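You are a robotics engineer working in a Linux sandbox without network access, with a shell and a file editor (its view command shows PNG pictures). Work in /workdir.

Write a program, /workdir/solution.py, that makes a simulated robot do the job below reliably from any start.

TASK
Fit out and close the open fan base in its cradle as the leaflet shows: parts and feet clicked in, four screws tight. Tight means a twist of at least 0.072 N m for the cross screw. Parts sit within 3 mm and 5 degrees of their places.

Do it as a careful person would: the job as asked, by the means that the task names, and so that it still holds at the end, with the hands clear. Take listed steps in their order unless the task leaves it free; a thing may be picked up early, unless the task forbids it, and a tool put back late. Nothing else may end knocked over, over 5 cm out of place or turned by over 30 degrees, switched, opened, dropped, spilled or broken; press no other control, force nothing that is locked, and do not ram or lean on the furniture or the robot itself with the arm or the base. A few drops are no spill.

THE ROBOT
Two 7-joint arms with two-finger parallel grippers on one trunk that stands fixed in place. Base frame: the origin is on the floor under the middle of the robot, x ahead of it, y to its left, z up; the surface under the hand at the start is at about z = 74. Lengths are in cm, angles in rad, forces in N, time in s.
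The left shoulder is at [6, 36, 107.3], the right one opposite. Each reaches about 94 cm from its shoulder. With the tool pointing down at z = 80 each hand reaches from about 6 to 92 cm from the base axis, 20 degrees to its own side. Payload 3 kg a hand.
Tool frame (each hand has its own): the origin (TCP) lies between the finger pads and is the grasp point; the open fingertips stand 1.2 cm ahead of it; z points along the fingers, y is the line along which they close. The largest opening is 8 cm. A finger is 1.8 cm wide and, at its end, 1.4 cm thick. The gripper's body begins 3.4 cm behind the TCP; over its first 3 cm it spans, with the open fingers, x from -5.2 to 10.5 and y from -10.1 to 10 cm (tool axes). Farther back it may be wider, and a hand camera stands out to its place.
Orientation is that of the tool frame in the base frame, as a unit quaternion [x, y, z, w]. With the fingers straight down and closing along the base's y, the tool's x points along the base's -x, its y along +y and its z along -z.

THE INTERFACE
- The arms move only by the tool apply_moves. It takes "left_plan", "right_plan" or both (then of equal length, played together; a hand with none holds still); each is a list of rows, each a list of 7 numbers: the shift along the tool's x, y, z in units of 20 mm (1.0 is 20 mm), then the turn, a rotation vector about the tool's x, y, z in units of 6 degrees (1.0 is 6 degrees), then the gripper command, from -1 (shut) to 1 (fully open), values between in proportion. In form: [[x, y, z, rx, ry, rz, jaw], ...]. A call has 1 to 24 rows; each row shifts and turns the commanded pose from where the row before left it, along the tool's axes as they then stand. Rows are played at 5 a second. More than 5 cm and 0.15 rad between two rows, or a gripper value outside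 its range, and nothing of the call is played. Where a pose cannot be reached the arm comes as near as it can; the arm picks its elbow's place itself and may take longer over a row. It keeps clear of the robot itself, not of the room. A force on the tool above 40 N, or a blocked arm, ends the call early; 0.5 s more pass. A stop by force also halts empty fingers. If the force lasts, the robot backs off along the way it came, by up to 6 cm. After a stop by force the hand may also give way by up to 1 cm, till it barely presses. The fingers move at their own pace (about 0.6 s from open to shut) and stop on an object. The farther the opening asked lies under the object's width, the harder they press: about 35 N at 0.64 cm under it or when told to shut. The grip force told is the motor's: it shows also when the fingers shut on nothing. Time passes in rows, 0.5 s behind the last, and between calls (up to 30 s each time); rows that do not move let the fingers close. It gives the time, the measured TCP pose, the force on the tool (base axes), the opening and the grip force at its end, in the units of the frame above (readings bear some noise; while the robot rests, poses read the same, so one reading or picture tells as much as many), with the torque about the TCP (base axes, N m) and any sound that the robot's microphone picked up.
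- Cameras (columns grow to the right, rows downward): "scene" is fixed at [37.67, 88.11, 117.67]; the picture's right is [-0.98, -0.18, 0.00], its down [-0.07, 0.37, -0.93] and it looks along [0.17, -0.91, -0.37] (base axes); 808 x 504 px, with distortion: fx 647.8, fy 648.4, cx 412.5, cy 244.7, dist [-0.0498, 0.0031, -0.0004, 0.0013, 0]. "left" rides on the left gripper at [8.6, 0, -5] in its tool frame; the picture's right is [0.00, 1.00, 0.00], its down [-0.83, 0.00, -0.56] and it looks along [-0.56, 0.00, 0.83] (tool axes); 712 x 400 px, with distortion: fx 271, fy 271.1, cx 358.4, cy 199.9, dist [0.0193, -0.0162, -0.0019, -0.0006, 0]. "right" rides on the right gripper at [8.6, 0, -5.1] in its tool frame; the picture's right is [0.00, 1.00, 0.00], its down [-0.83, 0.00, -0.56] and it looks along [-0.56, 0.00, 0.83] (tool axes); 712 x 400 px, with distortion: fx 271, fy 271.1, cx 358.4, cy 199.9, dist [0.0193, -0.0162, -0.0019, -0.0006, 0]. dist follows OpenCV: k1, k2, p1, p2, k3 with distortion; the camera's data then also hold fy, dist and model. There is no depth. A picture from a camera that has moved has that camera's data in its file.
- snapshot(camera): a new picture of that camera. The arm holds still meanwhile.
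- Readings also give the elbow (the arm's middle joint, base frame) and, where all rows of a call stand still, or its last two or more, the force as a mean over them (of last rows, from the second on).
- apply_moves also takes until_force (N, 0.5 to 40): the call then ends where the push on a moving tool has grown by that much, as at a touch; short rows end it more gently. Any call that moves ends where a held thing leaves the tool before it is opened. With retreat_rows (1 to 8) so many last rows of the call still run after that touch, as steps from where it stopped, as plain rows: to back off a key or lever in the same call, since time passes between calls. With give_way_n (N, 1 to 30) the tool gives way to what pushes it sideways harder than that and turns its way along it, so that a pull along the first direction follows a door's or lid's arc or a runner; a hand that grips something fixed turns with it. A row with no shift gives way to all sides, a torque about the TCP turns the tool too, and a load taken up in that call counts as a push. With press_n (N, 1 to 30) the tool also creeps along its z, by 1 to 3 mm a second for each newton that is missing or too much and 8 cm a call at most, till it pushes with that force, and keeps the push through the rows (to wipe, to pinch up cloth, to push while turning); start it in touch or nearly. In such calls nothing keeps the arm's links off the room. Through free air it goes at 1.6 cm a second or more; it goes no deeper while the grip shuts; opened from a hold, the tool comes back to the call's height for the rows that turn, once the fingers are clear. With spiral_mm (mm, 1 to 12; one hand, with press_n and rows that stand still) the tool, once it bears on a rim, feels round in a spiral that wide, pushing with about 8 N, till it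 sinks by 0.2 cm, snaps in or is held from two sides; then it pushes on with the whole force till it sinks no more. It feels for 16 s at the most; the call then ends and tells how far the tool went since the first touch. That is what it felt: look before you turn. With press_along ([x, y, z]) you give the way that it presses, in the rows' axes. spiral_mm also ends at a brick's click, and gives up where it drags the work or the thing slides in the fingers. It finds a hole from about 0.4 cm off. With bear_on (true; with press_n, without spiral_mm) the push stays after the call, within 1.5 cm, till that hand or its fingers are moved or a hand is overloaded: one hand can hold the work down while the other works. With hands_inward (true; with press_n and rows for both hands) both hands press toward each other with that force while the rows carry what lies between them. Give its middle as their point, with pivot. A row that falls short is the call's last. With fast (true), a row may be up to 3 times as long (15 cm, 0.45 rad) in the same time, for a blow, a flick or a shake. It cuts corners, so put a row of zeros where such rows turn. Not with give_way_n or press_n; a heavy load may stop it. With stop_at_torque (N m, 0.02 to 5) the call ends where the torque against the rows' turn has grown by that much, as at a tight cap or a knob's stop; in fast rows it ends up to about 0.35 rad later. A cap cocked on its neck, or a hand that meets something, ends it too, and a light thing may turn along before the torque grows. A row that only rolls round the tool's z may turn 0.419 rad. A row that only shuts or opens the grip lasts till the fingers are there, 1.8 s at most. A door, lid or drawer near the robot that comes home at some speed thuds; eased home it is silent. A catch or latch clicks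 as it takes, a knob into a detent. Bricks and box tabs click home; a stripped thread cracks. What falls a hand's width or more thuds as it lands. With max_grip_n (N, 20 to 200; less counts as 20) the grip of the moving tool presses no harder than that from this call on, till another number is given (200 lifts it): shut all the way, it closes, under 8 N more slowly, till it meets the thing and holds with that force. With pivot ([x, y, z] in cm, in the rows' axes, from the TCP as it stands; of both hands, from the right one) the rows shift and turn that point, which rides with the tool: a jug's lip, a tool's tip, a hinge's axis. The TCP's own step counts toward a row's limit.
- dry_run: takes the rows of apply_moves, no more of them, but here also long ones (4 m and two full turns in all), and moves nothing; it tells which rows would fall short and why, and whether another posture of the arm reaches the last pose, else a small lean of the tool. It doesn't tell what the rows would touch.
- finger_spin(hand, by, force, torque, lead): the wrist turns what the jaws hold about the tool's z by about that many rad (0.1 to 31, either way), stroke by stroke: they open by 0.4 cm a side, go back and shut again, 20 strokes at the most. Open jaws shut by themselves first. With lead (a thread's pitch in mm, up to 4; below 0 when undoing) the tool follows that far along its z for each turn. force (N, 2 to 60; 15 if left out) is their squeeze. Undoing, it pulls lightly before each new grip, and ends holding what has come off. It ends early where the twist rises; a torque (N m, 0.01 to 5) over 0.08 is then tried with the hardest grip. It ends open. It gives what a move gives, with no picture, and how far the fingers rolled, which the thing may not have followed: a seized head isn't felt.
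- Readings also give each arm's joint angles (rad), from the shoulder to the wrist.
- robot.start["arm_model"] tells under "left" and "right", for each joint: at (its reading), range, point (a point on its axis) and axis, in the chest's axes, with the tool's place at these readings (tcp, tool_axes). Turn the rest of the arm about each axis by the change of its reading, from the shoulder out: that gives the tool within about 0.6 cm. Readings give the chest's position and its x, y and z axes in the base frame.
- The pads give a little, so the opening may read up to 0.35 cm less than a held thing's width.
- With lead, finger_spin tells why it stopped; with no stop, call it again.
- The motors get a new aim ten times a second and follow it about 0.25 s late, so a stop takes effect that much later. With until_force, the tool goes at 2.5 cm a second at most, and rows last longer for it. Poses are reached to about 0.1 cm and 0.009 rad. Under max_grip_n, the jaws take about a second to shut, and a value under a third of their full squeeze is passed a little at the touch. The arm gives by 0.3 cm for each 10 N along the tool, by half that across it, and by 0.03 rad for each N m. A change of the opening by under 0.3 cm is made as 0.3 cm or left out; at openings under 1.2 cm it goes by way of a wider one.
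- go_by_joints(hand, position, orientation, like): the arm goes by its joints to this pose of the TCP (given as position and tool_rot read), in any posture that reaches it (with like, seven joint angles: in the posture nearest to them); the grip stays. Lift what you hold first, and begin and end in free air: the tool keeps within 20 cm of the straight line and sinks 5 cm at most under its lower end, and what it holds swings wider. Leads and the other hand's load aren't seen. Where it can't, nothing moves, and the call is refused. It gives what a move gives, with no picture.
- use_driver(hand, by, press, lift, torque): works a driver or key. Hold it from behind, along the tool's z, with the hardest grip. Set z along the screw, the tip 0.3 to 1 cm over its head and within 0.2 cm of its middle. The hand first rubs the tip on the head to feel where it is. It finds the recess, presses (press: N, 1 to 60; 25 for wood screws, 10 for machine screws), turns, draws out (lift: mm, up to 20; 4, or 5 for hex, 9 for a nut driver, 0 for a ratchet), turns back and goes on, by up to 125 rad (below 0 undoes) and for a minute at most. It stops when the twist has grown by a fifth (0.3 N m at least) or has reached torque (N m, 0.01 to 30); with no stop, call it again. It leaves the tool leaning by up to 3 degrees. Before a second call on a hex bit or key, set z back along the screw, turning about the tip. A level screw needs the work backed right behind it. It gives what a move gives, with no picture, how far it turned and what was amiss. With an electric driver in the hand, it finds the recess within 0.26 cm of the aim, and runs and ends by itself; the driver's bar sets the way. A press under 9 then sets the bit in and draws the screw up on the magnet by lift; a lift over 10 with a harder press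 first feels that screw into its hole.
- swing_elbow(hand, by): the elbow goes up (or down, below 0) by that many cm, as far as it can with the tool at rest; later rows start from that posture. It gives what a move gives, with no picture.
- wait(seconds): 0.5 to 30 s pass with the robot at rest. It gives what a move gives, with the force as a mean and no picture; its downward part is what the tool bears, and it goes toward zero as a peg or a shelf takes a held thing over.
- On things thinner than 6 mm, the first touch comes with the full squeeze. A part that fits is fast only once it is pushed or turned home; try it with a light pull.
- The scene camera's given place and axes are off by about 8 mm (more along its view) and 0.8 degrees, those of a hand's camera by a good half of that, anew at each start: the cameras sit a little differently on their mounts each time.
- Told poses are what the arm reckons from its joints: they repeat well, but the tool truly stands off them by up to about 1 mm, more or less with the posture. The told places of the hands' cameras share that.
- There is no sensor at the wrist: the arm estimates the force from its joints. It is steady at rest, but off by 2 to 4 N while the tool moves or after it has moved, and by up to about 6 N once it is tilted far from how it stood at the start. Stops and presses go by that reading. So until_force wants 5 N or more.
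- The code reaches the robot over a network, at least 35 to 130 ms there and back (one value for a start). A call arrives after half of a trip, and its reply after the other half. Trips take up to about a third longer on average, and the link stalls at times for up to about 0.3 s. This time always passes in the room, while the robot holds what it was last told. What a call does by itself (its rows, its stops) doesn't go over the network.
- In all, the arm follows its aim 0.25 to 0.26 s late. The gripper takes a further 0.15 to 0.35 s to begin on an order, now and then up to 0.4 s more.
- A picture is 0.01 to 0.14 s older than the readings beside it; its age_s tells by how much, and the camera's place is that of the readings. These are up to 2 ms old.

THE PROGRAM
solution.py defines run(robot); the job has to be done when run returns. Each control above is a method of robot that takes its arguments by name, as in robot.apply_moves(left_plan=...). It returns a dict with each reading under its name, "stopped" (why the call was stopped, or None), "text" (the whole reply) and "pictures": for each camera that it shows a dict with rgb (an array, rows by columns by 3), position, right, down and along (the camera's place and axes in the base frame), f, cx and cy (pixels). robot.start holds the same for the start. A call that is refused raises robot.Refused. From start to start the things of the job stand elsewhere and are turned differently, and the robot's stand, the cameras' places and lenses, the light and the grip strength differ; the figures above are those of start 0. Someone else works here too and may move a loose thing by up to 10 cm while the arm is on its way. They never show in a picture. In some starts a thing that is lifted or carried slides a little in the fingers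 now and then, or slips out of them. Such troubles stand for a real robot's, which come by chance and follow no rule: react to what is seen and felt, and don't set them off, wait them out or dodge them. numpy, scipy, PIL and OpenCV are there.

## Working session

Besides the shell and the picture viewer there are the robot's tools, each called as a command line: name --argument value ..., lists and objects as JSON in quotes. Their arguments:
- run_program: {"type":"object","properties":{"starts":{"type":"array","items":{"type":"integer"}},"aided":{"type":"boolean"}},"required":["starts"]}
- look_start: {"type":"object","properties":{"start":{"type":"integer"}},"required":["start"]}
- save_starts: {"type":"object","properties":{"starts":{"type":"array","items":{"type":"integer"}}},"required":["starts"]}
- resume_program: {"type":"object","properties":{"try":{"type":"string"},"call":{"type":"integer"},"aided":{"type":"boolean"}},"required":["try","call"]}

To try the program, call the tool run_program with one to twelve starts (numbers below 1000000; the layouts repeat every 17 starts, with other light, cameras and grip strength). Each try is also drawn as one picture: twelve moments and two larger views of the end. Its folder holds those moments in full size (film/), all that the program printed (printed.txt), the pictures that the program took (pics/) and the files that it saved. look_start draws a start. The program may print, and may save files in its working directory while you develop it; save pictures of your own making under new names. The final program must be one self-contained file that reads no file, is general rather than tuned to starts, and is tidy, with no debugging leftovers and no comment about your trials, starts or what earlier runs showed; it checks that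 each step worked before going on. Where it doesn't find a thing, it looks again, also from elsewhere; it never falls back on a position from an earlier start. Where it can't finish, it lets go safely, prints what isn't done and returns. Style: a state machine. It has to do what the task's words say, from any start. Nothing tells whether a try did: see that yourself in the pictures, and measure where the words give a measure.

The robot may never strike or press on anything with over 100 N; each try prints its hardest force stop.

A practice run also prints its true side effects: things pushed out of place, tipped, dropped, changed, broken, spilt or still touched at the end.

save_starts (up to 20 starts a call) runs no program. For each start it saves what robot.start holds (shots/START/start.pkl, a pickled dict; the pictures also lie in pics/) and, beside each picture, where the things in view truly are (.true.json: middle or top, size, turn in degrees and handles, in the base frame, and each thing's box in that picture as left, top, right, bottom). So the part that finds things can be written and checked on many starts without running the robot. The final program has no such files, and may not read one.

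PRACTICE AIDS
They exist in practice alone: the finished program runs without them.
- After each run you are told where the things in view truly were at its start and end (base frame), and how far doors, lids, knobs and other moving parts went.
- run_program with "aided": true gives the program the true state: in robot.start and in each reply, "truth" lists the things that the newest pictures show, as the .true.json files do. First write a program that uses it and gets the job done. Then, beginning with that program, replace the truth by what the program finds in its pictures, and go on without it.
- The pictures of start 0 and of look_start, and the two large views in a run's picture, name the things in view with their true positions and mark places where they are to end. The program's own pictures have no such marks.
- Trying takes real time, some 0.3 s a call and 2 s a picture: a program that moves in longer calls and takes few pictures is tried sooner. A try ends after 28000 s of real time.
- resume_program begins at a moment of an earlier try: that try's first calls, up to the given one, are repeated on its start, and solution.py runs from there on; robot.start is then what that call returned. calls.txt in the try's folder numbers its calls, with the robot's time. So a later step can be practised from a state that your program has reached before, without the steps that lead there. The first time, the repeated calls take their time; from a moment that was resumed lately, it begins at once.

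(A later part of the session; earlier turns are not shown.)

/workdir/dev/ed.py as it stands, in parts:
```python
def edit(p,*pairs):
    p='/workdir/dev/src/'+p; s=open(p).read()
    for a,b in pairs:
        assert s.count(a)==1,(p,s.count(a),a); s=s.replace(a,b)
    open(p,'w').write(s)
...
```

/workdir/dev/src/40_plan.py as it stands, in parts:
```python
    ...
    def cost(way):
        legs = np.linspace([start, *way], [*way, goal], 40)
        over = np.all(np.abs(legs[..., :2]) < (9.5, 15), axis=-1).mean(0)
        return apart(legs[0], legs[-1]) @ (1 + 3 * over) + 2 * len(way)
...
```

```bash
cd /workdir/dev; cat src/00_head.py src/40_plan.py src/42_grasp.py
```

```text
"""Fits out and closes the fan base: three parts, the plate, four screws, three feet.

Lengths are in cm and angles in degrees. The file has five layers: the shapes of the things,
seeing, moving, planning, and the state machine that does the job.
"""
import collections
import contextlib
import copy

import cv2
import numpy as np
from scipy.optimize import least_squares
from scipy.spatial import ConvexHull
from scipy.spatial.transform import Rotation

# ---------------------------------------------------------------------------------- geometry

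UP = np.array([0.0, 0.0, 1.0])


def unit(v):
    return v / np.maximum(np.linalg.norm(v, axis=-1, keepdims=True), 1e-9)


def dot(a, b):
    return np.sum(a * b, axis=-1)


def wrap(angle, period=360.0):
    return (angle + period / 2) % period - period / 2


def heading(v):
    return np.degrees(np.arctan2(v[..., 1], v[..., 0]))


def apart(a, b):
    """The level distance between two points."""
    return np.linalg.norm((np.asarray(a) - b)[..., :2], axis=-1)


def at_height(point, z):
    return np.array([point[0], point[1], z])


def rot(axes, *angles):
    return Rotation.from_euler(axes, angles, degrees=True).as_matrix().reshape(3, 3)


def ring(radius, z, count=32):
    a = np.arange(count) * 2 * np.pi / count
    return np.c_[radius * np.cos(a), radius * np.sin(a), np.full(count, z)]


def lattice(*axes):
    """All combinations of the given values, one a row."""
    return np.stack(np.meshgrid(*axes, indexing='ij'), -1).reshape(-1, len(axes)).astype(float)


def span(low, high, step):
    return np.linspace(low, high, int(np.ceil(abs(high - low) / step - 1e-6)) + 1)


class Pose:
    """A rigid placement. Calling it carries points from its own frame to the outer one."""

    def __init__(self, p=(0, 0, 0), R=None):
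        self.p = np.array(p, float)
        self.R = np.eye(3) if R is None else R

    @classmethod
    def level(cls, x, y, yaw, z=0.0):
        return cls((x, y, z), rot('Z', yaw))

    def __call__(self, points):
        return np.asarray(points, float) @ self.R.T + self.p

    def __matmul__(self, other):
        return Pose(self(other.p), self.R @ other.R)

    def inv(self):
        return Pose(-self.p @ self.R, self.R.T)

    def moved(self, shift=(0, 0, 0), turn=(0, 0, 0)):
        """Shifted, and turned about its own origin by a rotation vector (outer axes, rad)."""
        return Pose(self.p + shift, cv2.Rodrigues(np.array(turn, float))[0] @ self.R)

    @property
    def yaw(self):
        return heading(self.R[:, 0])

    @property
    def tilt(self):
        return np.degrees(np.arccos(np.clip(self.R[2, 2], -1, 1)))


class Trouble(Exception):
    """A step did not work; it may be tried again."""


class Slip(Trouble):
    """A hand has lost its load."""


# ---------------------------------------------------------------------------------- planning

# Camera stations round the cradle: x, y, height above the bench, the hand's yaw and pitch.
TOURS = {'left': [(-22, 13, 27, 0, -15), (-12, 1, 22, 0, 0), (1, 2, 27, 55, -8),
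                  (0, 13, 22, -90, -10), (16, 9, 23, -180, -25), (4, 0, 20, -180, -30)],
         'right': [(-22, -17, 27, 0, -15), (-12, -6, 22, 0, 0), (3, -14, 27, -65, -12),
                   (0, -17, 22, 90, -10), (16, -11, 23, 180, -25), (4, -4, 20, 180, -30)]}

# Where a thing stands in close looks: degrees right and down in the picture, and its distance.
CLOSE_LOOKS = np.array([(0, -23, 12), (30, 2, 14), (-30, 2, 14)], float)


def within_reach(arm, pos, angles):
    """The position, drawn toward the shoulder as far as need be."""
    for _ in range(3):
        pos = pos - unit((pos - arm.shoulder) * [1, 1, 0]) * max(0, -arm.posture(pos, angles)[0])
    return pos


def station(arm, frame, x, y, height, yaw, pitch):
    angles = np.array([frame.yaw + yaw, pitch, 0])
    return within_reach(arm, frame([x, y, TABLE + height]) - hand_rot(angles) @ CAMERA.p, angles), angles


def sight_line(angles, right, down):
    """The direction in which the camera sees what stands so many degrees off the picture's middle."""
    return hand_rot(angles) @ CAMERA.R @ unit(np.r_[np.tan(np.radians([right, down])), 1])


def plan_looks(arm, ground, point, zoom, avoid_yaws):
    """Hand poses for close looks at a point from several sides: (cost, arm, positions, angles)."""
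    angles = lattice(span(-240, 240, 15), [0, -15, -30], [0])
    rays = np.stack([sight_line(angles, right, down) for right, down, _ in CLOSE_LOOKS], axis=1)
    pos = point - rays * CLOSE_LOOKS[:, 2:] * zoom - hand_rot(angles)[:, None] @ CAMERA.p
    cost = np.abs(angles[:, 0] - arm.angles[0]) / 120 - angles[:, 1] / 30 + 1.5 * arm.parked
    for i in range(len(CLOSE_LOOKS)):
        for _ in range(3):
            back = np.maximum(0, 1 - ground.room(pos[:, i], angles, 8, 2)) / -rays[:, i, 2]
            pos[:, i] -= rays[:, i] * back[:, None]
            cost += back / 3
        sight = point - rays[:, i, None] * span(2, 10, 0.5)[:, None]
        cost += 3 * (ground.gap(sight - UP, 1).min(1) < 0)
        cost[~arm.reaches(pos[:, i], angles) | (ground.room(pos[:, i], angles, 8, 2) < 0.5)] = np.inf
    for yaw in avoid_yaws:
        cost += 6 * (np.abs(wrap(angles[:, 0] - yaw)) < 80)
    best = cost.argmin()
    return cost[best], arm, pos[best], angles[best]



def detour(cradle, start, goal):
    """Corners of a way that keeps a load beside the cradle for as long as it can."""
    start, goal = cradle.inv()([start, goal])
    corners = lattice([-13, 13], [-18, 18, start[1], goal[1]], [start[2]])
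    ways = [[]] + [[a] for a in corners] + [[a, b] for a in corners for b in corners]

    def cost(way):
        legs = np.linspace([start, *way], [*way, goal], 40)
        over = np.all(np.abs(legs[..., :2]) < (9.5, 15), axis=-1).mean(0)
        return apart(legs[0], legs[-1]) @ (1 + 3 * over) + 2 * len(way)
    return [cradle(corner) for corner in min(ways, key=cost)]


# How a thing is taken: its widths in the fingers along its x and y, the line on it that the pads
# should cover, the lowest that the fingers should reach on it, the hand's yaws against it, and the
# tilts at which it comes to rest when it is let go at up to some tilt.
Grip = collections.namedtuple('Grip', 'widths line floor spins rests')
ANY_SPIN, SQUARE = np.arange(0, 360, 15), np.arange(0, 360, 90)
LEVEL, CUBE = {1: 0, 180: 180}, {28: 0, 150: 90, 180: 180}
GRIPS = {CAPACITOR: Grip((1.92, 3.72), lattice([0], [0], span(-0.2, 0.6, 0.1)), 0.14, SQUARE, CUBE),
         SWITCH: Grip((2.94, 3.33), lattice([0], [0], span(-0.2, 1.0, 0.1)), 0.08, SQUARE, CUBE),
         TERMINAL: Grip((3.52, 1.93), lattice([0], [0], span(-0.2, 0.9, 0.1)), 0.15, SQUARE, CUBE),
         PLATE: Grip((2.8, 3.17), lattice([0], [0.45], span(0.2, 1.2, 0.1)), 0.2, [0, 180], LEVEL),
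         FOOT: Grip((1.65, 1.65), lattice([0], [0], span(-0.4, 0.7, 0.1)), -0.3, ANY_SPIN,
                    {1: 0, 44: 32, 114: 95, 150: 130, 180: 180}),
         SCREW: Grip((0.78, 0.78), lattice([0], [0], span(0.3, 0.75, 0.05)), 0.15, ANY_SPIN, {7: 0, 150: 80, 180: 180}),
         DRIVER: Grip((3.2, 3.2), lattice([0], [0], [6.3]), -10, ANY_SPIN, LEVEL)}
PAD_POINTS = lattice(span(-0.8, 0.8, 0.1), [0], span(0.3, 1.3, 0.05))

# A grasp. Hold is the thing's pose in the hand; spin and lean are the hand's yaw and pitch against the thing.
Pick = collections.namedtuple('Pick', 'cost arm pos angles width opening hold spin lean')
# A grasp and where it leads: the spot, the thing's turn there, and the hand's pose.
Move = collections.namedtuple('Move', 'cost pick spot turn pos angles')


def pose_cost(arm, ground, pos, angles, opening):
    """How awkward hand poses are; infinite where the arm falls short or the hand has no room."""
    cost = np.full(len(pos), np.inf)
    fine = arm.reaches(pos, angles) & arm.reaches(pos + 3 * UP, angles)
    pos, angles = pos[fine], angles[fine]
    if fine.any():
        tight, near, wide = (ground.room(pos, angles, opening, margin) for margin in range(3))
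        reach, turn, bend, _ = arm.posture(pos, angles)
        cost[fine] = (np.where(tight < 0.08, np.inf, 5 * np.maximum(0, 0.3 - tight)) + 1.5 * (near < 0.08) + 0.6 * (wide < 0.08)
                      + ramp(reach, 2, 0) + ramp(turn, 25, 8) + ramp(bend, 25, 10) + 2 * ramp(bend, 105, 150)
                      + np.abs(angles[:, 1]) / 25 + np.abs(angles[:, 2]) / 6)
    return cost


def plan_picks(arm, ground, thing, upright):
    """The best grasp for each way of setting the hand against the thing, the cheapest first."""
    grip = GRIPS[thing.shape]
    middle = grip.line.mean(0)
    picks = []
    for lean in range(-180, 180, 3):
        R = thing.pose.R @ hand_rot(lattice(grip.spins, [lean], [0]))
        usable = np.flatnonzero((R[:, 2, 2] < -0.55) & (R[:, 2, 0] > -0.45) & (np.abs(R[:, 2, 1]) < 0.27))
        if not len(usable):
            continue
        axis = hand_rot([0, lean, 0])[2]
        line = PAD_POINTS[:, None] + (grip.line - middle)[:, 2:] * axis
        cover = ramp(np.minimum(0.875 - np.abs(line[..., 0]), 0.925 - np.abs(line[..., 2] - 0.275)), 0, 0.5).mean(1)
        lowest = middle[2] + (finger_points(0)[finger_points(0)[:, 2] > 0] @ axis).min() - PAD_POINTS @ axis
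        merit = (5 * (1 - cover) + 12 * upright * np.maximum(0, grip.floor - lowest)
                 + 0.3 * np.abs(PAD_POINTS).sum(1) + np.where(cover < 0.25, np.inf, 0))
        pads, merit = PAD_POINTS[merit < np.inf], merit[merit < np.inf]
        for i in usable:
            pos = thing.pose(middle) - pads @ R[i].T
            angles = arm.unwound(pos[0], hand_angles(R[i], 0))
            if not arm.reaches(pos[len(pos) // 2], angles):
                continue
            width = grip.widths[int(grip.spins[i] % 180 == 0)]
            for spare, extra in ((1.2, 0), (0.6, 1.2)):
                fingers = finger_points(width + spare)
                free = ground.clearance(fingers[np.abs(fingers[:, 0]) > 0.8], pos, R[i], 0)
                k = np.argmin(merit + np.where(free < 0.08, np.inf, 5 * np.maximum(0, 0.3 - free)))
                cost = merit[k] + extra + pose_cost(arm, ground, pos[[k]], angles[None], width + spare)[0]
                if cost < np.inf:
                    cost += abs(angles[0] - arm.angles[0]) / 300 + arm.parked
                    hold = Pose(pos[k], R[i]).inv() @ thing.pose
                    picks.append(Pick(cost, arm, pos[k], angles, width, width + spare, hold, grip.spins[i], lean))
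    return sorted(picks, key=lambda pick: pick.cost)


def plan_scoops(arm, ground, thing):
    """Rough grasps from above for a thing that lies awkwardly; they only serve to move it."""
    corners = thing.pose(thing.shape.corners)
    options = lattice(span(0, 350, 10), [0, -15, -30, 15], [0, -12, 12], [0, -0.7, 0.7], [0, -0.2, 0.2])
    R = hand_rot(options[:, :3])
    local = corners @ R
    widths = np.ptp(local[..., 1], axis=1)
    middles = (local.min(1) + local.max(1)) / 2 + np.c_[options[:, 3:], np.full(len(R), -0.4)]
    picks = []
    for opening in np.arange(1.5, 6.1, 0.5):
        fits = np.flatnonzero((opening > widths + 0.5) & (opening < widths + 1.5))
        if not len(fits):
            continue
        pos = np.einsum('nij,nj->ni', R[fits], middles[fits])
        angles = arm.unwound(pos, options[fits, :3])
        raised = np.maximum(0, 0.12 - ground.room(pos, angles, opening))
        pos[:, 2] += raised
        cost = (4 + pose_cost(arm, ground, pos, angles, opening) + 6 * raised + 3 * widths[fits] - 2 * opening
                + 2 * np.abs(options[fits, 3:]).sum(1) + arm.parked + np.where(raised > 0.3 + 0.4 * np.ptp(corners[:, 2]), np.inf, 0))
        k = cost.argmin()
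        if cost[k] < np.inf:
            hold = Pose(pos[k], R[fits[k]]).inv() @ thing.pose
            picks.append(Pick(cost[k], arm, pos[k], angles[k], widths[fits[k]], opening, hold, 0, None))
    return picks


def plan_move(picks, ground, shape, spots, yaws=ANY_SPIN, most_lean=None):
    """The cheapest way to bring a thing's lower tip to one of the spots, or None.

    With most_lean it has to arrive upright; without, it is turned as far toward upright as may be.
    """
    best, tried = None, set()
    bounds, rests = np.array(list(GRIPS[shape].rests.items())).T
    for pick in sorted(picks, key=lambda pick: pick.cost):
        way = pick.arm, pick.lean, GRIPS[shape].spins is ANY_SPIN or pick.spin
        if way in tried or (most_lean and abs(pick.lean) > most_lean) or (best and pick.cost > best.cost):
            continue
        tried.add(way)
        if pick.lean is None:
            pitches = pick.angles[1:2]
        else:
            pitches = [pick.lean] if most_lean else np.r_[span(-50, 24, 6), np.clip(pick.lean, -50, 24)]
        options = lattice(range(len(spots)), np.add(yaws, pick.spin), pitches, [0])
        index, R = options[:, 0].astype(int), hand_rot(options[:, 1:])
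        pos = spots[index] - R @ pick.hold(shape.tip)
        pos[:, 2] = spots[index, 2] - (R[:, 2] @ pick.hold(shape.corners).T).min(1)
        angles = pick.arm.unwound(pos, options[:, 1:])
        tops = R @ pick.hold.R[:, 2]
        tilt = np.degrees(np.arccos(np.clip(tops[:, 2], -1, 1)))
        rest = rests[np.searchsorted(bounds, tilt)]
        cost = (pick.cost + pose_cost(pick.arm, ground, pos, angles, pick.width + 0.6) + index / 20
                + np.abs(angles[:, 0] - pick.angles[0]) / 300 + rest / 6 + np.abs(tilt - rest) / 15
                + abs(pick.lean or 0) / 60 + 3 * (rest > 0) * tops[:, 0])
        k = cost.argmin()
        if cost[k] < (best.cost if best else np.inf):
            best = Move(cost[k], pick, spots[index[k]], R[k] @ pick.hold.R, pos[k], angles[k])
    return best


def free_spots(cradle, ground, thing):
    """Places on the bench with room all round, the handiest first."""
    spots = cradle(lattice(np.arange(-21, 22, 3), np.arange(-33, 27, 3), [TABLE]))
    around = np.vstack([ring(radius, 0, 24) for radius in span(0, thing.shape.radius + 4, 1.5)])
    crowding = np.mean(ground.gap(spots[:, None] + around, 2) < -0.05, axis=1)
    cost = 60 * crowding + apart(spots, thing.pose.p) / 25 + np.abs(spots[:, 1]) / 25 + np.maximum(spots[:, 0] - 43, 0) / 5
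    return spots[np.argsort(cost)[:10]]


def plan_swivel(arm, cradle, ground, things, lean, bad_spots):
    """A spot and a yaw at which a wall stops the screwdriver's tip while the hand turns to another pitch."""
    options = []
    for rank, (x, y, toward) in enumerate(WALL_SPOTS):
        spot = cradle([x, y, TABLE])
        crowding = sum(thing.covers(spot, margin) for thing in things for margin in (1.3, 1.8, 2.5))
        crowding += sum(apart(spot, bad) < 1 for bad in bad_spots) / 2
        for aside in (0, -12, 12):
            yaw = cradle.yaw + toward + aside + 180 * (lean < arm.lean)
            angles = arm.unwound(spot, lattice([yaw], span(arm.lean, lean, 15), [0]))
            cost = pose_cost(arm, ground, np.tile(spot + 19 * UP, (len(angles), 1)), angles, arm.width).mean()
            cost += rank / 12 + abs(aside) / 8 + 4 * crowding + abs(angles[0, 0] - arm.angles[0]) / 300
            options.append((cost, spot, angles[0, 0]))
    return min(options, key=lambda option: option[0])[1:]
```

```bash
cd /workdir/dev; cat src/50_hands.py
```

```text
# ---------------------------------------------------------------------------------- handling

NUDGES = np.vstack([np.zeros((2, 3)), ring(0.13, 0, 6)[[0, 3, 1, 4, 2, 5]], ring(0.25, 0, 2)])


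class Bench:
    """What is known of the bench, and the ways of looking at and handling the things on it."""

    def __init__(self, robot):
        self.robot = robot
        self.arms = [Arm(robot, 'left'), Arm(robot, 'right')]
        self.cradle = self.base = None
        self.things = []                       # loose on the bench
        self.fitted = []                       # in the base, with poses in its frame
        self.lost = None                       # where a thing went missing
        self.blocker = None                    # a thing that has to be moved out of the way
        self.doubted = []                      # things that may no longer be where they were seen
        self.misses = []                       # grasps that failed
        self.maps = {}

    @property
    def carrier(self):
        return next((arm for arm in self.arms if arm.load), None)

    def count(self, shape):
        return sum(thing.shape is shape for thing in self.fitted)

    def loose(self, shape):
        return [thing for thing in self.things if thing.shape is shape]

    def others(self, thing=None):
        """The other things, loose or fitted, but for the plate."""
        placed = [Thing(part.shape, self.base @ part.pose) for part in self.fitted]
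        return [other for other in self.things + placed if other is not thing and other.shape is not PLATE]

    def free_holes(self, holes):
        free = [all(apart(part.pose.p, hole) > 1 for part in self.fitted) for hole in holes]
        return holes[free] + PLATE_TOP * UP

    def round_marks(self):
        return np.vstack([self.base(PLATE_HOLES), self.cradle(np.vstack([DOTS, SCREW_RACK, FOOT_RACK])),
                          *(plate.pose(PLATE_HOLES) for plate in self.loose(PLATE))])

    def ground(self, things=None):
        things = self.things if things is None else things
        key = self.cradle, self.base, *(thing.pose for thing in things + self.fitted)
        if key not in self.maps:
            solids = [s for thing in things for s in thing.solids]
            solids += [self.base(s) for part in self.fitted for s in part.solids]
            self.maps = dict(list(self.maps.items())[-3:])
            self.maps[key] = Ground(self.cradle, self.count(PLATE), solids)
        return self.maps[key]

    def ground_round(self, thing):
        return self.ground([other for other in self.things if other is not thing])

    def support(self, shape):
        """What a thing of this shape may lie on."""
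        return self.ground([] if shape is PLATE else self.loose(PLATE))

    def park(self, arm):
        if not arm.parked:
            arm.follow(arm.route(self.ground(), arm.rest, np.zeros(3), arm.jaw))
            arm.raise_elbow()
            arm.parked = True

    def travel(self, arm, pos, angles, opening=0.0):
        """Only one arm is over the bench at a time."""
        self.park(self.arms[arm is self.arms[0]])
        arm.parked = False
        via = detour(self.cradle, arm.pos, pos) if arm.load and arm.load.shape.small else ()
        arm.follow(arm.route(self.ground(), pos, angles, opening, via), opening=opening)

    def look(self, arm, pos, angles):
        self.travel(arm, pos, angles, 0.0 if arm.load else 8.0)
        return arm.shoot()

    def look_down_at(self, arm, point, angles, distance):
        pos = within_reach(arm, point - sight_line(angles, 0, -15) * distance - hand_rot(angles) @ CAMERA.p, angles)
        free = arm.headroom(self.ground(), pos, angles, 0.0 if arm.load else 8.0)
        return self.look(arm, pos + UP * max(0, 1 - free), angles)

    def look_closely(self, point, ground, zoom, used_yaws):
        """Pictures of a place from a side that has not been used yet; none if no hand gets there."""
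        plans = [plan_looks(arm, ground, point, zoom, used_yaws) for arm in self.arms]
        cost, arm, stations, angles = min(plans, key=lambda plan: plan[0])
        used_yaws.append(angles[0])
        views = [self.look(arm, pos, angles) for pos in stations if cost < np.inf]
        for view in views:
            view.ground = ground
        return views

    def inspect(self, thing):
        """Measures a thing from close by, from a second side if need be. False if it is not there."""
        shape, yaws, first = thing.shape, [], None
        for _ in range(2):
            views = self.look_closely(thing.pose.p, self.ground_round(thing), 1 if shape.small else 1.7, yaws)
            if not views:
                break
            seen = identify(shape, views, self.support(shape), thing.pose.p, self.others(thing))
            again = first and abs(wrap(yaws[1] - yaws[0])) > 50 and np.linalg.norm(first.pose.p - seen.pose.p) < 0.4
            if seen.score > SEEN or (again and seen.score + first.score > 0.7):
                thing.pose = Pose(seen.pose.p, rot('Z', seen.pose.yaw)) if seen.pose.tilt < 6 else seen.pose
                return True
            if seen.score < 0.3:
                break
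            first = seen
        return False

    def confirm(self, thing):
        if not self.inspect(thing):
            self.things.remove(thing)
            self.lost = thing.pose.p
            raise Trouble(f'the {thing.shape.name} is not where it was')
        return thing

    def fetch(self, shape):
        """The handiest loose thing of a shape, freshly measured."""
        arm = min(self.arms, key=lambda arm: arm.parked)
        return self.confirm(min(self.loose(shape), key=lambda thing: thing.pose.tilt + apart(thing.pose.p, arm.shoulder)))

    def track_base(self, views):
        """The base has play in its cradle: finds it anew by its open holes. Gives how many were seen."""
        kind, holes = ('eye', self.free_holes(PLATE_HOLES)) if self.count(PLATE) else ('boss', BOSSES)
        sightings = find_spots(views, kind, self.base, holes, 0.9)
        change, good = solve(lambda x: misses(sightings, slid(self.base, *x[:3]).moved(x[3] * UP)),
                             np.array([0.3, 0.3, 0.03, 0.02]))
        self.base = slid(self.base, *change[:3])
        return good

    def look_at_ends(self, arm, angles, reach, distance):
        ends = sorted(self.base([(0, reach, RIM_TOP), (0, -reach, RIM_TOP)]), key=lambda end: apart(end, arm.pos))
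        return [self.look_down_at(arm, end, angles, distance) for end in ends]

    def measure_base(self, arm, angles):
        if not any(self.track_base(self.look_at_ends(arm, angles, 9.8, distance)) >= 3 for distance in (10.5, 14)):
            raise Trouble('the bosses of the base were not seen')

    def picks(self, thing, upright=True, arms=None):
        """The ways to take a thing. Those that are like a failed one cost more."""
        ground = self.ground_round(thing)
        return self.weighed([pick for arm in arms or self.arms for pick in plan_picks(arm, ground, thing, upright)])

    def weighed(self, picks):
        def alike(one, other):
            return apart(one.pos, other.pos) < 1.5 and abs(wrap(one.angles[0] - other.angles[0], 180)) < 35
        return [pick._replace(cost=pick.cost + 3 * sum(alike(pick, miss) for miss in self.misses)) for pick in picks]

    def take(self, thing, pick):
        arm, shape, pose = pick.arm, thing.shape, thing.pose
        self.misses.append(pick)
        self.travel(arm, pick.pos + 2.5 * UP, pick.angles, pick.opening)
        view = arm.shoot()
        view.ground = self.ground_round(thing)
        if view.shows(pose(shape.points)).mean() > 0.6:
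            seen = recheck(shape, [view], pose, (0.12, 0.12, 0.01, 0.05, 0.05, 0.5))
            if seen.score < 0.25:
                raise Trouble(f'the {shape.name} has moved')
            pose = seen.pose if seen.score > SEEN else pose
        tool = pose @ pick.hold.inv()
        arm.settle(tool.p + 2.5 * UP, hand_angles(tool.R, pick.angles[0]))
        if arm.touch(2.5, force=8) and arm.pos[2] > tool.p[2] + 0.3:
            self.doubted = [other for other in self.things if other is not thing and other.covers(pose.p, 13)]
            raise Trouble(f'the fingers met something on their way to the {shape.name}')
        off = tool.R.T @ (tool.p - arm.tool.p)
        arm.grip(max(pick.width + 0.3, 1.3), max(pick.width - 0.1, 1.3), 0.0)
        if arm.width < 0.3 or (pick.lean is not None and abs(arm.width - pick.width) > 0.15 + 0.06 * pick.width):
            arm.grip(pick.opening)
            raise Trouble(f'the fingers did not get hold of the {shape.name}')
        self.misses.pop()
        self.things.remove(thing)
        arm.pick, arm.load = pick._replace(width=arm.width), Thing(shape, pick.hold.moved(off * [1, 0, 1]))
        arm.rise(1.5, step=0.5)

    def let_go(self, arm):
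        self.things.append(Thing(arm.load.shape, arm.tool @ arm.load.pose))
        arm.release()

    def set_down(self, arm, pos, angles):
        """Lowers the load till it bears. A screwdriver that meets the bench tip first turns in the fingers."""
        lowest = (Pose(pos, hand_rot(angles)) @ arm.load.pose)(arm.load.shape.corners)[:, 2].min()
        height = (1.5 if arm.load.shape.small else 2.5) + max(0, TABLE - lowest)
        self.travel(arm, pos + height * UP, angles)
        arm.touch(height + 1.0, force=11 if arm.load.shape is DRIVER else 6)
        self.let_go(arm)

    def sight(self, arm, mouth, height, back):
        """A picture with the load held above and behind an opening."""
        pos, angles = arm.placing(mouth)
        pos = pos + rot('Z', angles[0]) @ [back, 0, height]
        return self.look(arm, pos + UP * max(0, 0.2 - self.ground().room(pos, angles, arm.width)), angles)

    def offer(self, arm, mouth, nudge=(0, 0, 0)):
        """Lowers the load's tip into an opening till it touches. Gives how deep it went.

        The mouth is the pose of the tip at the opening's top.
        """
        pos, angles = arm.placing(mouth)
        arm.settle(pos + 0.35 * UP + rot('Z', angles[0]) @ nudge, angles)
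        arm.touch(1.6)
        return mouth.p[2] - arm.tip[2]

    def plain_spots(self, hole, yaw, radius):
        """Spots round a hole, and how cluttered each is, with the strip behind it as a hand at some yaw sees it."""
        spots = hole + np.vstack([ring(distance, 0, 16) for distance in (1.5, 2.5, 3.5)])
        ahead = rot('Z', yaw)[:, 0]
        patches = spots[:, None] + np.vstack([ring(0.3, 0, 12), ring(radius, 0, 24), ring(0.6, 0, 6) + ahead,
                                              ring(0.6, 0, 6) + 2 * ahead])
        marred = (np.abs(self.ground().gap(patches)) > 0.05) | (apart(patches[:, :, None], self.round_marks()).min(-1) < 0.7)
        return spots, marred.mean(1) + apart(spots, hole) / 100

    def probe(self, arm, mouth):
        """Learns how the load sits in the fingers: its tip touches a plain spot, and is then looked at against it."""
        pos, angles = arm.placing(mouth)
        spots, clutter = self.plain_spots(mouth.p, angles[0], 0.5 + arm.load.shape.width / 2)
        places = pos + spots - mouth.p
        cost = clutter + ramp(self.ground().room(places, angles, arm.width, 1), 0.5, -0.5)
        self.travel(arm, places[cost.argmin()] + UP, angles)
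        if not arm.touch(1.8, force=5):
            raise Trouble(f'the {arm.load.shape.name} sits too deep in the fingers')
        arm.tip_is_at(mouth.p[2])
        arm.rise(0.6)
        arm.load = follow_load(arm.load, arm.shoot(), height_known=True)

    def stick_in(self, arm, hole, turn, depth):
        """Puts a screw or a foot into a hole of the plate or the rack. A foot has to click."""
        in_plate = hole[2] > HOLDER_TOP

        def expected():
            return Pose((self.base if in_plate else arm.cradle)(hole), turn)
        for nudge in NUDGES:
            self.probe(arm, expected())
            view = self.sight(arm, expected(), 0.5, 0.55 + arm.load.shape.width / 2)
            if in_plate:
                self.track_base([view])
            seen = find_spot(view, 'eye' if in_plate else 'hole', Pose(), expected().p, 0.45)
            sunk = self.offer(arm, expected() if seen is None else Pose(seen, turn), nudge)
            if sunk > depth and arm.load.shape is FOOT:
                arm.push_home()
            if arm.clicked or (sunk > depth and arm.load.shape is SCREW):
                return
            arm.rise(1.6)
        raise Trouble(f'the {arm.load.shape.name} did not go into its hole')

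    def plan_racking(self, picks, ground, thing=None):
        """A way to stand a screw in a free hole of the rack, or None."""
        free = [hole for hole in self.cradle(SCREW_RACK)
                if all(apart(hole, other.pose.p) > (0.5 if other is thing else 2.5) for other in self.things)]
        return plan_move(picks, ground, SCREW, np.array(free) - 0.2 * UP, most_lean=66) if free else None

    def rack(self, move):
        hole = SCREW_RACK[apart(self.cradle(SCREW_RACK), move.spot).argmin()]
        self.stick_in(move.pick.arm, hole, move.turn, 0.15)
        self.things.append(Thing(SCREW, Pose(self.cradle(hole) + 0.1 * UP)))
        move.pick.arm.release()

    def shift(self, thing):
        """Moves a thing to where it is out of the way and easier to take, and turns it toward upright."""
        ground = self.ground_round(thing)
        move = self.plan_racking(self.picks(thing), ground, thing) if thing.shape is SCREW else None
        if move:
            self.take(thing, move.pick)
            return self.rack(move)
        picks = self.picks(thing, thing.pose.tilt < 6)
        if thing.shape.small:
            picks += self.weighed([pick for arm in self.arms for pick in plan_scoops(arm, ground, thing)])
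        move = plan_move(picks, ground, thing.shape, free_spots(self.cradle, ground, thing))
        if move:
            self.take(thing, move.pick)
            return self.set_down(move.pick.arm, move.pos, move.angles)
        self.blame_neighbour(thing)

    def blame_neighbour(self, thing):
        near = [other for other in self.things
                if other is not thing and other.shape.small and apart(other.pose.p, thing.pose.p) < 12]
        self.blocker = min(near, key=lambda other: apart(other.pose.p, thing.pose.p), default=None)
        raise Trouble(f'no hand can take the {thing.shape.name}')
```

```bash
cd /workdir/dev; cat src/30_arm.py; cat t44.py; cat mk.sh two.sh
```

```text
# ---------------------------------------------------------------------------------- moving

def hand_rot(angles):
    """The tool's axes for (yaw, pitch, roll). All zero: fingers down, camera toward the robot.

    A positive pitch lowers the camera's side of the hand.
    """
    turn = Rotation.from_euler('ZXY', np.asarray(angles, float)[..., [0, 2, 1]] * [1, 1, -1], degrees=True)
    return turn.as_matrix() * [-1, 1, -1]


def hand_angles(R, near_yaw):
    a = Rotation.from_matrix(R * [-1, 1, -1]).as_euler('ZXY', degrees=True)[..., [0, 2, 1]] * [1, -1, 1]
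    a[..., 0] = near_yaw + wrap(a[..., 0] - near_yaw)
    return a


def finger_points(width):
    """Points on the fingers' outside, in the tool frame."""
    across = span(-0.9, 0.9, 0.6)
    one = np.vstack([lattice(across, span(0, 1.45, 0.5), [1.2]), lattice([-0.9, 0.9], [0, 1.5], [0.4, -0.6]),
                     lattice([-1, 0, 1], [2.1], [-1.6]), lattice([-1, 0, 1], [2.7], [-2.8])]) + [0, width / 2, 0]
    return np.vstack([one, one * [1, -1, 1]])


PADS = np.array([0, 0, 0.3])                                       # the middle between the pads
STROKE = 264                                                       # how far the wrist turns a screw at one go
HAND_POINTS = np.vstack([
    lattice([-1.8, 0, 1.8], span(-10.1, 10.1, 1.5), [-3.4]),       # palm
    lattice([-3.2, 3.2], span(-10.1, 10.1, 3), [-8]),
    lattice([-3.4, -5.3], [-2, 0, 2], [-4.4]),                     # box behind the palm
    lattice([4, 6.5], [-2.3, 0, 2.3], [-5]),                       # camera on its bracket
    lattice([8.5, 10.5], [-2.3, 0, 2.3], [-3.5]),
    lattice([11.8], [-2.3, 2.3], [-5.6]),
    ring(4.6, -12, 8), ring(6, -18, 8), ring(6, -26, 8)])          # wrist


class Ground:
    """Heights of all that stands on the bench, on a grid round the cradle."""
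    CELL = 0.1
    CORNER = np.array([-45.0, -75.0])
    SIZE = (950, 1350)
    MARGINS = (0.1, 0.5, 1.2)

    def __init__(self, cradle, closed=False, solids=()):
        self.to_cradle = cradle.inv()
        heights = np.full(self.SIZE, TABLE, np.float32)
        x = self.CORNER[0] + self.CELL * np.arange(self.SIZE[0])[:, None]
        y = self.CORNER[1] + self.CELL * np.arange(self.SIZE[1])[None, :]
        for edge, low, high in LEAFLETS:
            heights += np.clip((x - edge) * 1.5, 0, 28) * ((low < y) & (y < high))
        self.paint(heights, FIXTURES + ([PLATE_EDGE + PLATE_TOP * UP] if closed else HOLLOW))
        solids = sorted(map(self.to_cradle, solids), key=lambda points: points[:, 2].max())
        heights = np.maximum(heights, self.paint(np.zeros_like(heights), solids))
        sizes = [2 * round(m / self.CELL) + 1 for m in self.MARGINS]
        self.maps = [cv2.dilate(heights, cv2.getStructuringElement(cv2.MORPH_ELLIPSE, (n, n))) for n in sizes]

    def paint(self, heights, solids):
        for points in solids:
            hull = cv2.convexHull(np.round((points[:, 1::-1] - self.CORNER[::-1]) / self.CELL).astype(np.int32))
            cv2.fillConvexPoly(heights, hull, float(points[:, 2].max()))
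        return heights

    def gap(self, points, margin=0):
        """How high the points are above what is under them, widened by one of the MARGINS."""
        cell = np.round((self.to_cradle(points)[..., :2] - self.CORNER) / self.CELL).astype(int)
        cell = np.clip(cell, 0, np.array(self.SIZE) - 1)
        return points[..., 2] - self.maps[margin][cell[..., 0], cell[..., 1]]

    def clearance(self, points, pos, R, margin):
        return self.gap(points @ np.swapaxes(R, -1, -2) + pos[..., None, :], margin).min(-1)

    def room(self, pos, angles, width, margin=0):
        """Free height under a hand; its body is given a wider berth than its fingers."""
        R = hand_rot(angles)
        return np.minimum(self.clearance(finger_points(width), pos, R, margin),
                          self.clearance(HAND_POINTS, pos, R, min(margin + 1, 2)) - 0.2)


class Arm:
    """One arm. It keeps the commanded pose, since the robot takes steps from that."""
    UPPER, FORE, WRIST, FLANGE = 32.66, 39.28, 8.8, 20.7
    REACH = 71.0

    def __init__(self, robot, side):
        self.robot, self.side = robot, side
        self.sign = 1 if side == 'left' else -1
        model = robot.start['arm_model'][side]
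        self.shoulder = np.add(robot.start['chest position'], model['point'][0])
        self.twist_range = np.sort(self.sign * np.degrees(model['range'][6]))
        self.rest, self.other_rest = lattice([38], [50 * self.sign, -50 * self.sign], [108])
        self.reply = robot.start
        self.angles = np.zeros(3)
        self.jaw = 8.0
        self.parked = False
        self.heard = ''                        # the sounds since it last went to touch something
        self.cradle = None                     # the cradle's place as this arm reckons it
        self.pick = None                       # its last grasp
        self.load = None                       # the thing in the hand, with its pose in the tool frame
        self.mount = Pose()                    # how the camera sits off its told place
        self.gain = np.ones(3, np.float32)     # the camera's colour balance
        self.skew = robot.start['pictures'][side]['position'] - self.tool(CAMERA.p)
        self.sync()

    def read(self, name):
        return np.array(self.reply[f'{self.side}_{name}'], float)

    @property
    def tool(self):
        return Pose(self.read('position'), Rotation.from_quat(self.read('tool_rot')).as_matrix())

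    @property
    def width(self):
        return float(self.read('width'))

    def sync(self):
        self.pos, self.angles = self.tool.p, hand_angles(self.tool.R, self.angles[0])

    def posture(self, pos, angles):
        """Spare reach (cm), spare turn of the last joint, wrist bend and wrist centre."""
        R = hand_rot(angles)
        z = R[..., 2]
        flange = pos - self.FLANGE * z
        forearm = unit((flange - self.shoulder) * [1, 1, 0])
        for _ in range(3):
            back = -unit(forearm - z * dot(forearm, z)[..., None])
            wrist = flange + self.WRIST * back
            line = wrist - self.shoulder
            length = np.linalg.norm(line, axis=-1)
            cosine = (length ** 2 + self.FORE ** 2 - self.UPPER ** 2) / (2 * length * self.FORE)
            slope = np.arcsin(line[..., 2] / length) - np.arccos(np.clip(cosine, -1, 1)) - 0.212
            forearm = unit(line * [1, 1, 0]) * np.cos(slope)[..., None] + UP * np.sin(slope)[..., None]
        rough = np.asarray(angles)[..., 0] - heading(line)
        twist = rough + wrap(np.degrees(np.arctan2(dot(back, R[..., 1]), dot(back, R[..., 0]))) - rough)
        spare = np.minimum(twist - self.twist_range[0], self.twist_range[1] - twist)
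        bend = np.degrees(np.arccos(np.clip(dot(forearm, z), -1, 1)))
        downward = dot(unit(np.cross(forearm, z)), unit(np.cross(UP, forearm))) > -0.45
        return np.minimum(self.REACH - length, length - 24), spare, np.where(downward, bend, -bend), wrist

    def reaches(self, pos, angles, spare_turn=8):
        reach, turn, bend, wrist = self.posture(pos, angles)
        clear = np.minimum(apart(pos, self.other_rest), apart(wrist, self.other_rest)) > 28
        return (reach > 0) & (turn > spare_turn) & (bend > 10) & (wrist[..., 2] > TABLE + 11) & clear

    def unwound(self, pos, angles):
        """The same orientation, with the yaw counted so that the last joint can take it."""
        middle = heading(pos - self.shoulder) + self.twist_range.mean()
        angles = np.array(angles, float)
        angles[..., 0] = middle + wrap(angles[..., 0] - middle)
        return angles

    def placing(self, tip):
        """The pose of the hand that brings the lower tip of its load to a pose."""
        tool = tip @ (self.load.pose @ Pose(self.load.shape.tip)).inv()
        return tool.p, self.unwound(tool.p, hand_angles(tool.R, 0))

    @property
    def tip(self):
        return self.tool(self.load.pose(self.load.shape.tip))

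    def tip_is_at(self, height):
        self.load.pose = self.load.pose.moved(self.tool.R[2] * (height - self.tip[2]))

    @property
    def lean(self):
        return lean_of(self.load.pose)

    def play(self, rows, **options):
        """Plays rows of (shift in cm, turn in degrees, opening in cm). True if none was cut short."""
        rows = np.array(rows, float) / [2, 2, 2, 6, 6, 6, 4] - [0, 0, 0, 0, 0, 0, 1]
        for first in range(0, len(rows), 24):
            plan = {self.side + '_plan': rows[first:first + 24].tolist()}
            self.reply = self.robot.apply_moves(**plan, **options)
            self.heard += ''.join(line for line in self.reply['text'].splitlines() if 'heard' in line)
            if self.load and ('left the tool' in (self.reply['stopped'] or '') or self.width < 0.25):
                self.sync()
                raise Slip(f'the {self.load.shape.name} slipped from the fingers')
            if self.reply['stopped'] or 'out of reach' in self.reply['text']:
                return False
        return True

    def rows(self, path, step=4.5):
        """Rows that lead through the poses (position, angles) of a path."""
        rows, last = [], np.r_[self.pos, self.angles]
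        for pos, angles in path:
            goal = np.r_[pos, angles]
            count = max(np.linalg.norm(goal[:3] - last[:3]) / step, np.linalg.norm(goal[3:] - last[3:]) / 8, 1)
            poses = np.linspace(last, goal, int(np.ceil(count)) + 1)
            R = hand_rot(poses[:, 3:])
            shifts = np.einsum('nij,ni->nj', R[:-1], np.diff(poses[:, :3], axis=0))
            turns = Rotation.from_matrix(R[:-1].transpose(0, 2, 1) @ R[1:]).as_rotvec(degrees=True)
            rows += [[*shift, *turn, self.jaw] for shift, turn in zip(shifts, turns)]
            last = goal
        return rows

    def follow(self, path, step=4.5, opening=0.0):
        """Goes along a path, or back again if stopped. The fingers take a new opening between its first and last leg."""
        rows = self.rows(path, step)
        if opening and opening != self.jaw:
            first, last = len(self.rows(path[:1], step)), len(self.rows(path[:-1], step))
            rows[last:last] = [[0] * 7] * (first + 6 - last)
            rows[first:] = [row[:6] + [opening] for row in rows[first:]]
            self.jaw = opening
        if not self.play(rows):
            why, way = self.reply['stopped'] or 'out of reach', [(self.pos, self.angles), *path]
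            self.sync()
            done = np.argmin([np.linalg.norm(np.r_[pos - self.pos, (angles - self.angles) / 3]) for pos, angles in way])
            self.play(self.rows(way[:max(done, 1)][::-1], step))
            self.sync()
            raise Trouble(f'the {self.side} arm stopped: {why}')
        self.pos, self.angles = (np.array(v, float) for v in path[-1])

    def go(self, pos, angles=None, step=4.5):
        self.follow([(pos, self.angles if angles is None else angles)], step)

    def rise(self, height, step=4.5):
        """Goes straight up, and takes up the commanded pose anew if pressing has shifted it."""
        self.go(self.pos + height * UP, step=step)
        off = Rotation.from_matrix(self.tool.R.T @ hand_rot(self.angles)).magnitude()
        if np.linalg.norm(self.tool.p - self.pos) > 0.2 or off > 0.012:
            self.sync()

    def settle(self, pos, angles):
        """Goes to a pose nearby, and mends what the arm misses it by."""
        for _ in range(4):
            self.go(pos, angles, step=1.0)
            off = Rotation.from_matrix(self.tool.R.T @ hand_rot(angles)).magnitude()
            if np.linalg.norm(self.tool.p - pos) < 0.05 and off < 0.004:
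                return
            self.sync()

    def touch(self, depth, force=6):
        """Goes down till it meets something, by some depth at most. True if it did."""
        goal, self.heard = self.pos - depth * UP, ''
        self.play(self.rows([(goal, self.angles)], step=0.15), until_force=force)
        self.pos = goal
        if self.reply['stopped']:
            self.sync()
        return bool(self.reply['stopped'])

    def press(self, force, count, turn=(0, 0, 0), **options):
        """Presses straight down through some rows that may turn the tool."""
        self.play([[0, 0, 0, *turn, self.jaw]] * count, press_n=force, press_along=(-self.tool.R[2]).tolist(), **options)
        self.sync()

    @property
    def clicked(self):
        return 'snap' in self.heard or 'click' in self.heard

    def push_home(self):
        """Presses the load into its seat and eases off again."""
        for force in (26, 30):
            self.press(force, 8)
            if self.clicked:
                break
        self.press(3, 4)

    def roll(self, turn):
        """Turns the upright hand about its own axis, clockwise as seen from above. True if it got there."""
        steps = np.diff(span(0, turn, 22.1))
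        self.angles = self.angles - [turn / 2, 0, 0]
        if not len(steps) or self.play([[0, 0, 0, 0, 0, step, self.jaw] for step in steps]):
            self.angles = self.angles - [turn / 2, 0, 0]
            return True
        self.sync()
        return False

    def stroke(self, yaw):
        """From a yaw on, turns the screw between the fingertips by one stroke. True if they kept hold of it."""
        if not self.roll(self.angles[0] - yaw):
            return False
        self.grip(0.0)
        held = 0.65 < self.width < 1.0 and self.roll(STROKE)
        self.grip(1.8)
        return held

    def grip(self, *openings):
        """Takes the fingers through some openings, one after the other."""
        self.jaw = openings[-1]
        self.play([[0, 0, 0, 0, 0, 0, opening] for opening in (*openings, self.jaw)])

    def release(self):
        """Opens the hand a little and lifts it clear. What pops out of its seat at that is pushed home again."""
        spare = 1.2 if self.load.shape is DRIVER else 0.6
        self.load, self.heard = None, ''
        self.grip(max(self.width + spare, 1.4))
        self.rise(3.2, step=1.0)
        if 'pop' in self.heard:
            self.grip(0.0)
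            self.touch(3.2)
            self.push_home()
            self.rise(3.2, step=1.0)

    def raise_elbow(self):
        with contextlib.suppress(self.robot.Refused):
            self.reply = self.robot.swing_elbow(hand=self.side, by=30)
            self.sync()

    def route(self, ground, pos, angles, opening, via=()):
        """A path to a pose that arches over what is in the way and stays within reach.

        A load is kept low, but for the screwdriver, which may droop and catch.
        """
        corners = np.array([self.pos, *via, pos], float)
        droops = self.load and self.load.shape is DRIVER
        if self.load:
            corners[:, 2] = self.pos[2] if droops else corners[:, 2].min()
        lengths = np.r_[0, np.cumsum(np.linalg.norm(np.diff(corners, axis=0), axis=1) + 1e-6)]
        turn = np.subtract(angles, self.angles)
        t = np.linspace(0, 1, int(max(lengths[-1] / (2.5 if self.load else 4), np.linalg.norm(turn) / 7.5)) + 2)
        points = np.column_stack([np.interp(t * lengths[-1], lengths, c) for c in corners.T])
        points[[0, -1]] = self.pos, pos
        turns = self.angles + t[:, None] * turn
        inner = np.minimum(t, 1 - t)
        if abs(turn[0]) > 40:
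            turns[:, 1:] *= np.clip(1 - inner / 0.35, 0, 1)[:, None]
        berth = np.clip(0.25 * lengths[-1] + 0.04 * np.abs(turn).sum(), 0.3, 4 if droops else 1.6)
        for _ in range(3):
            needed = np.pad(points[:, 2] + berth - self.headroom(ground, points, turns, opening), 1, mode='edge')
            points[:, 2] = np.max([points[:, 2], needed[:-2], needed[1:-1], needed[2:]], axis=0)
            short = np.maximum(0, -self.posture(points, turns)[0]) * (inner > 0) * (apart(points, self.shoulder) > 50)
            points -= unit((points - self.shoulder) * [1, 1, 0]) * short[:, None]
        return list(zip(points, turns)) + [(pos, angles)]

    def headroom(self, ground, pos, angles, opening):
        free = np.min([ground.room(pos, angles, width, 2) for width in span(self.width, opening or self.width, 3)], axis=0)
        if self.load:
            free = np.minimum(free, ground.clearance(self.load.pose(self.load.shape.points), pos, hand_rot(angles), 2))
        return free

    def shoot(self):
        return View(self.robot.snapshot(camera=self.side)['pictures'][self.side], self)

# where can a dropped screw be taken?
from t29 import *
J=load_state('032_start%s'%('67','62')[int(sys.argv[1])],0) if 0 else state_before('032_start%s'%('67','62')[int(sys.argv[1])],400); J.things=[]; g=J.ground(); print(J.cradle.p)
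rng=np.random.default_rng(0); out=[]
for x,y in [(-9.3,y) for y in(-13,-9,-4.5,0,4,9,13)]+[(9.3,y) for y in(-9,0,4,9)]+[(0,14.6),(5,14.6),(0,-14.6),(4,-15.7),(0,-16.8),(-7.6,0),(-7.5,9),(-6,-11),(7.5,9),(7.6,0),(4,13),(-10.5,0),(-12,0),(11,0),(0,5),(5,0)]:
    r=''
    for yaw in (10,100,None):
        R=rot('ZX',yaw,80) if yaw else np.eye(3); p=J.cradle([x,y,0])
        if yaw==100 and abs(x)==9.3: p[0]+=np.sign(x)*.35
        if yaw==10 and 14<abs(y)<15: p[1]+=np.sign(y)*.35
        p[2]-=g.gap(p)+(SCREW.corners@R[2]).min(); th=Thing(SCREW,Pose(p,R))
        P=J.picks(th,False); S=[p for a in J.arms for p in plan_scoops(a,g,th)]; r+='P' if P else 's' if S else '-'
    out.append('%s,%s:%s'%(x,y,r))
print(' '.join(out))
#!/bin/bash
# mk.sh [final | RUNDIR CALL]
cd /workdir/dev
if [ "$1" = final ]; then cat src/*.py > ../solution.py; exit; fi
cat src/*.py rec.py > ../solution.py
if [ -n "$2" ]; then echo "RESUME=($2,'$(base64 -w0 ../runs/$1/state$2.pkl)','$(python -c "
import pickle,base64
s=pickle.load(open('/workdir/shots/0/start.pkl','rb'))
print(base64.b64encode(pickle.dumps({'arm_model':s['arm_model'],'chest position':s['chest position'],'pictures':{h:{'position':[0,0,0]} for h in('left','right')}})).decode())")')" >> ../solution.py; fi
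python -c "exec(open('/workdir/solution.py').read())"
#!/bin/bash
export OMP_NUM_THREADS=1; (python $1 0 $2 $3 > /tmp/o1 2>&1 &  python $1 1 $2 $3 > /tmp/o2 2>&1; wait); cat /tmp/o1 /tmp/o2
```

```bash
cd /workdir/dev; python - <<'E'
import sys; sys.path.insert(0,'/workdir/dev')
from ed import *
edit('42_grasp.py',("[0, -15, -30, 15], [0, -12, 12], [0, -0.7, 0.7]","[0, -8, 8, -15, 15, -30], [0, -12, 12], [0, -0.7, 0.7]"),
("""                + 2 * np.abs(options[fits, 3:]).sum(1) + arm.parked + np.where(raised > 0.3 + 0.4 * np.ptp(corners[:, 2]), np.inf, 0))
""","""                + 2 * np.abs(options[fits, 3:]).sum(1) + arm.parked)
        cost[raised > 0.38 + 0.4 * np.ptp(corners[:, 2])] = np.inf
"""))
E
cat t29.py | head -20; ./mk.sh; ulimit -v 3000000; timeout 400 ./two.sh t44.py; python lint.py
```

```text
# collect close looks at screws -> /tmp/screws.pkl
import sys,re; sys.path.insert(0,'/workdir/dev')
from off import *
def cases(name,runs):
  for run in runs:
    if not os.path.exists(f'/workdir/runs/{run}/views.pkl'): continue
    T=open(f'/workdir/runs/{run}/log.txt').read().splitlines(); C=[]; ns=None; s=0
    for l in T:
        m=re.search(r'locate (\[.*\]) (\S+)',l)
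        if m:
            if eval(m.group(1))!=ns: s=0
            ns=eval(m.group(1)); s=max(s,float(m.group(2)))
        m=re.search(r'inspect (\D+) (True|False) \[(.*?)\] r\[(.*?)\]',l)
        if m and ns and m.group(1)==name: C.append((ns,s,m.group(2)=='True',Pose(np.array(m.group(3).split(),float),rot('ZYX',*np.array(m.group(4).split(),float)))))
        if m: ns=None
    yield run,C
RUNS=sorted(os.path.basename(d) for d in glob.glob('/workdir/runs/0[23]*') if int(os.path.basename(d)[:3])>=28)
if __name__=='__main__':
  ims=[]
  for run,C in cases('screw',RUNS):
[59.  1.  0.]
-9.3,-13:ssP -9.3,-9:s-P -9.3,-4.5:s-P -9.3,0:s-P -9.3,4:s-P -9.3,9:s-P -9.3,13:ssP 9.3,-9:sPP 9.3,0:sPP 9.3,4:sPP 9.3,9:sPP 0,14.6:-sP 5,14.6:-sP 0,-14.6:PsP 4,-15.7:PsP 0,-16.8:ssP -7.6,0:--P -7.5,9:ssP -6,-11:ssP 7.5,9:sPP 7.6,0:--P 4,13:ssP -10.5,0:sPP -12,0:sPP 11,0:sPP 0,5:PPP 5,0:PPP
[63.97 11.03  0.  ]
-9.3,-13:ssP -9.3,-9:s-P -9.3,-4.5:s-P -9.3,0:s-P -9.3,4:s-P -9.3,9:s-P -9.3,13:ssP 9.3,-9:sPP 9.3,0:sPP 9.3,4:sPP 9.3,9:sPP 0,14.6:-sP 5,14.6:-sP 0,-14.6:PsP 4,-15.7:PsP 0,-16.8:ssP -7.6,0:--P -7.5,9:ssP -6,-11:ssP 7.5,9:ssP 7.6,0:--P 4,13:ssP -10.5,0:sPP -12,0:sPP 11,0:sPP 0,5:PPP 5,0:PPP
1995 lines; long: [149, 616, 647, 1193, 1766]
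```

```bash
cd /workdir/dev; cat lint.py; cat src/*.py | awk 'length>124 {print NR": "length": "$0}'
```

```text
# poor man's pyflakes: undefined globals, unused top-level names, unknown attributes, long lines
import ast,builtins,glob,re,symtable
src=''.join(open(f).read() for f in sorted(glob.glob('/workdir/dev/src/*.py')))
top=symtable.symtable(src,'s','exec'); defined={s.get_name() for s in top.get_symbols() if s.is_assigned() or s.is_imported() or s.is_namespace()}
def walk(t):
    for s in t.get_symbols():
        if s.is_global() and s.is_referenced() and s.get_name() not in defined and not hasattr(builtins,s.get_name()): print('undefined',s.get_name(),'in',t.get_name())
    for c in t.get_children(): walk(c)
walk(top)
tree=ast.parse(src)
names=defined|{n.name for n in ast.walk(tree) if isinstance(n,ast.FunctionDef)}|{n.attr for n in ast.walk(tree) if isinstance(n,ast.Attribute) and isinstance(n.ctx,ast.Store)}
for n in sorted(names):
    if len(re.findall(r'\b%s\b'%n,src))<2 and not n.startswith('__'): print('unused',n)
for n in ast.walk(tree):
    if isinstance(n,ast.Attribute) and isinstance(n.value,ast.Name) and n.value.id in('self','arm','view','thing','shape','ground') and n.attr not in names and not re.search(r'\b%s\b[A-Z_, ]* ='%n.attr,src): print('attr?',n.value.id,n.attr)
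print(len(src.splitlines()),'lines; long:',[i+1 for i,l in enumerate(src.splitlines()) if len(l)>125])
149: 130: HOLLOW = [along_edge(RIM, 1.0, -0.5) - 2.3 * UP, along_edge(RIM, 1.0, -1.6) - 4.2 * UP, *(boss + ring(0.6, 0) for boss in BOSSES),
243: 125: SCREW = Shape('screw', 'glint', [lathe((0.42, 0.3), (0.42, 0.68), (0.35, 0.78)), lathe((0.22, 0.3), (0.22, -0.8), count=12)],
616: 126:     colour = sum(sample(blurred(view.tint(shape.cue), 0.6 * view.scale(near)), view.project(near + shifts)) for view in views)
642: 125:         tumbled = likeliest([locate(shape, views, ground, near, 3.0, ON_A_SIDE, others), locate_leaning(shape, views, near)])
647: 129:         poses = [best.pose @ Pose(R=R) for R in Rotation.create_group('O').as_matrix() if np.allclose(abs(R) @ size, size, 0.15)]
1193: 128:         cost[fine] = (np.where(tight < 0.08, np.inf, 5 * np.maximum(0, 0.3 - tight)) + 1.5 * (near < 0.08) + 0.6 * (wide < 0.08)
1527: 125:         marred = (np.abs(self.ground().gap(patches)) > 0.05) | (apart(patches[:, :, None], self.round_marks()).min(-1) < 0.7)
1766: 127:         seen = recheck(PLATE, self.look_at_ends(arm, move.angles, 7, 13), self.things.pop().pose, (0.3, 0.3, 0.1, 1.5, 1.5, 2))
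```

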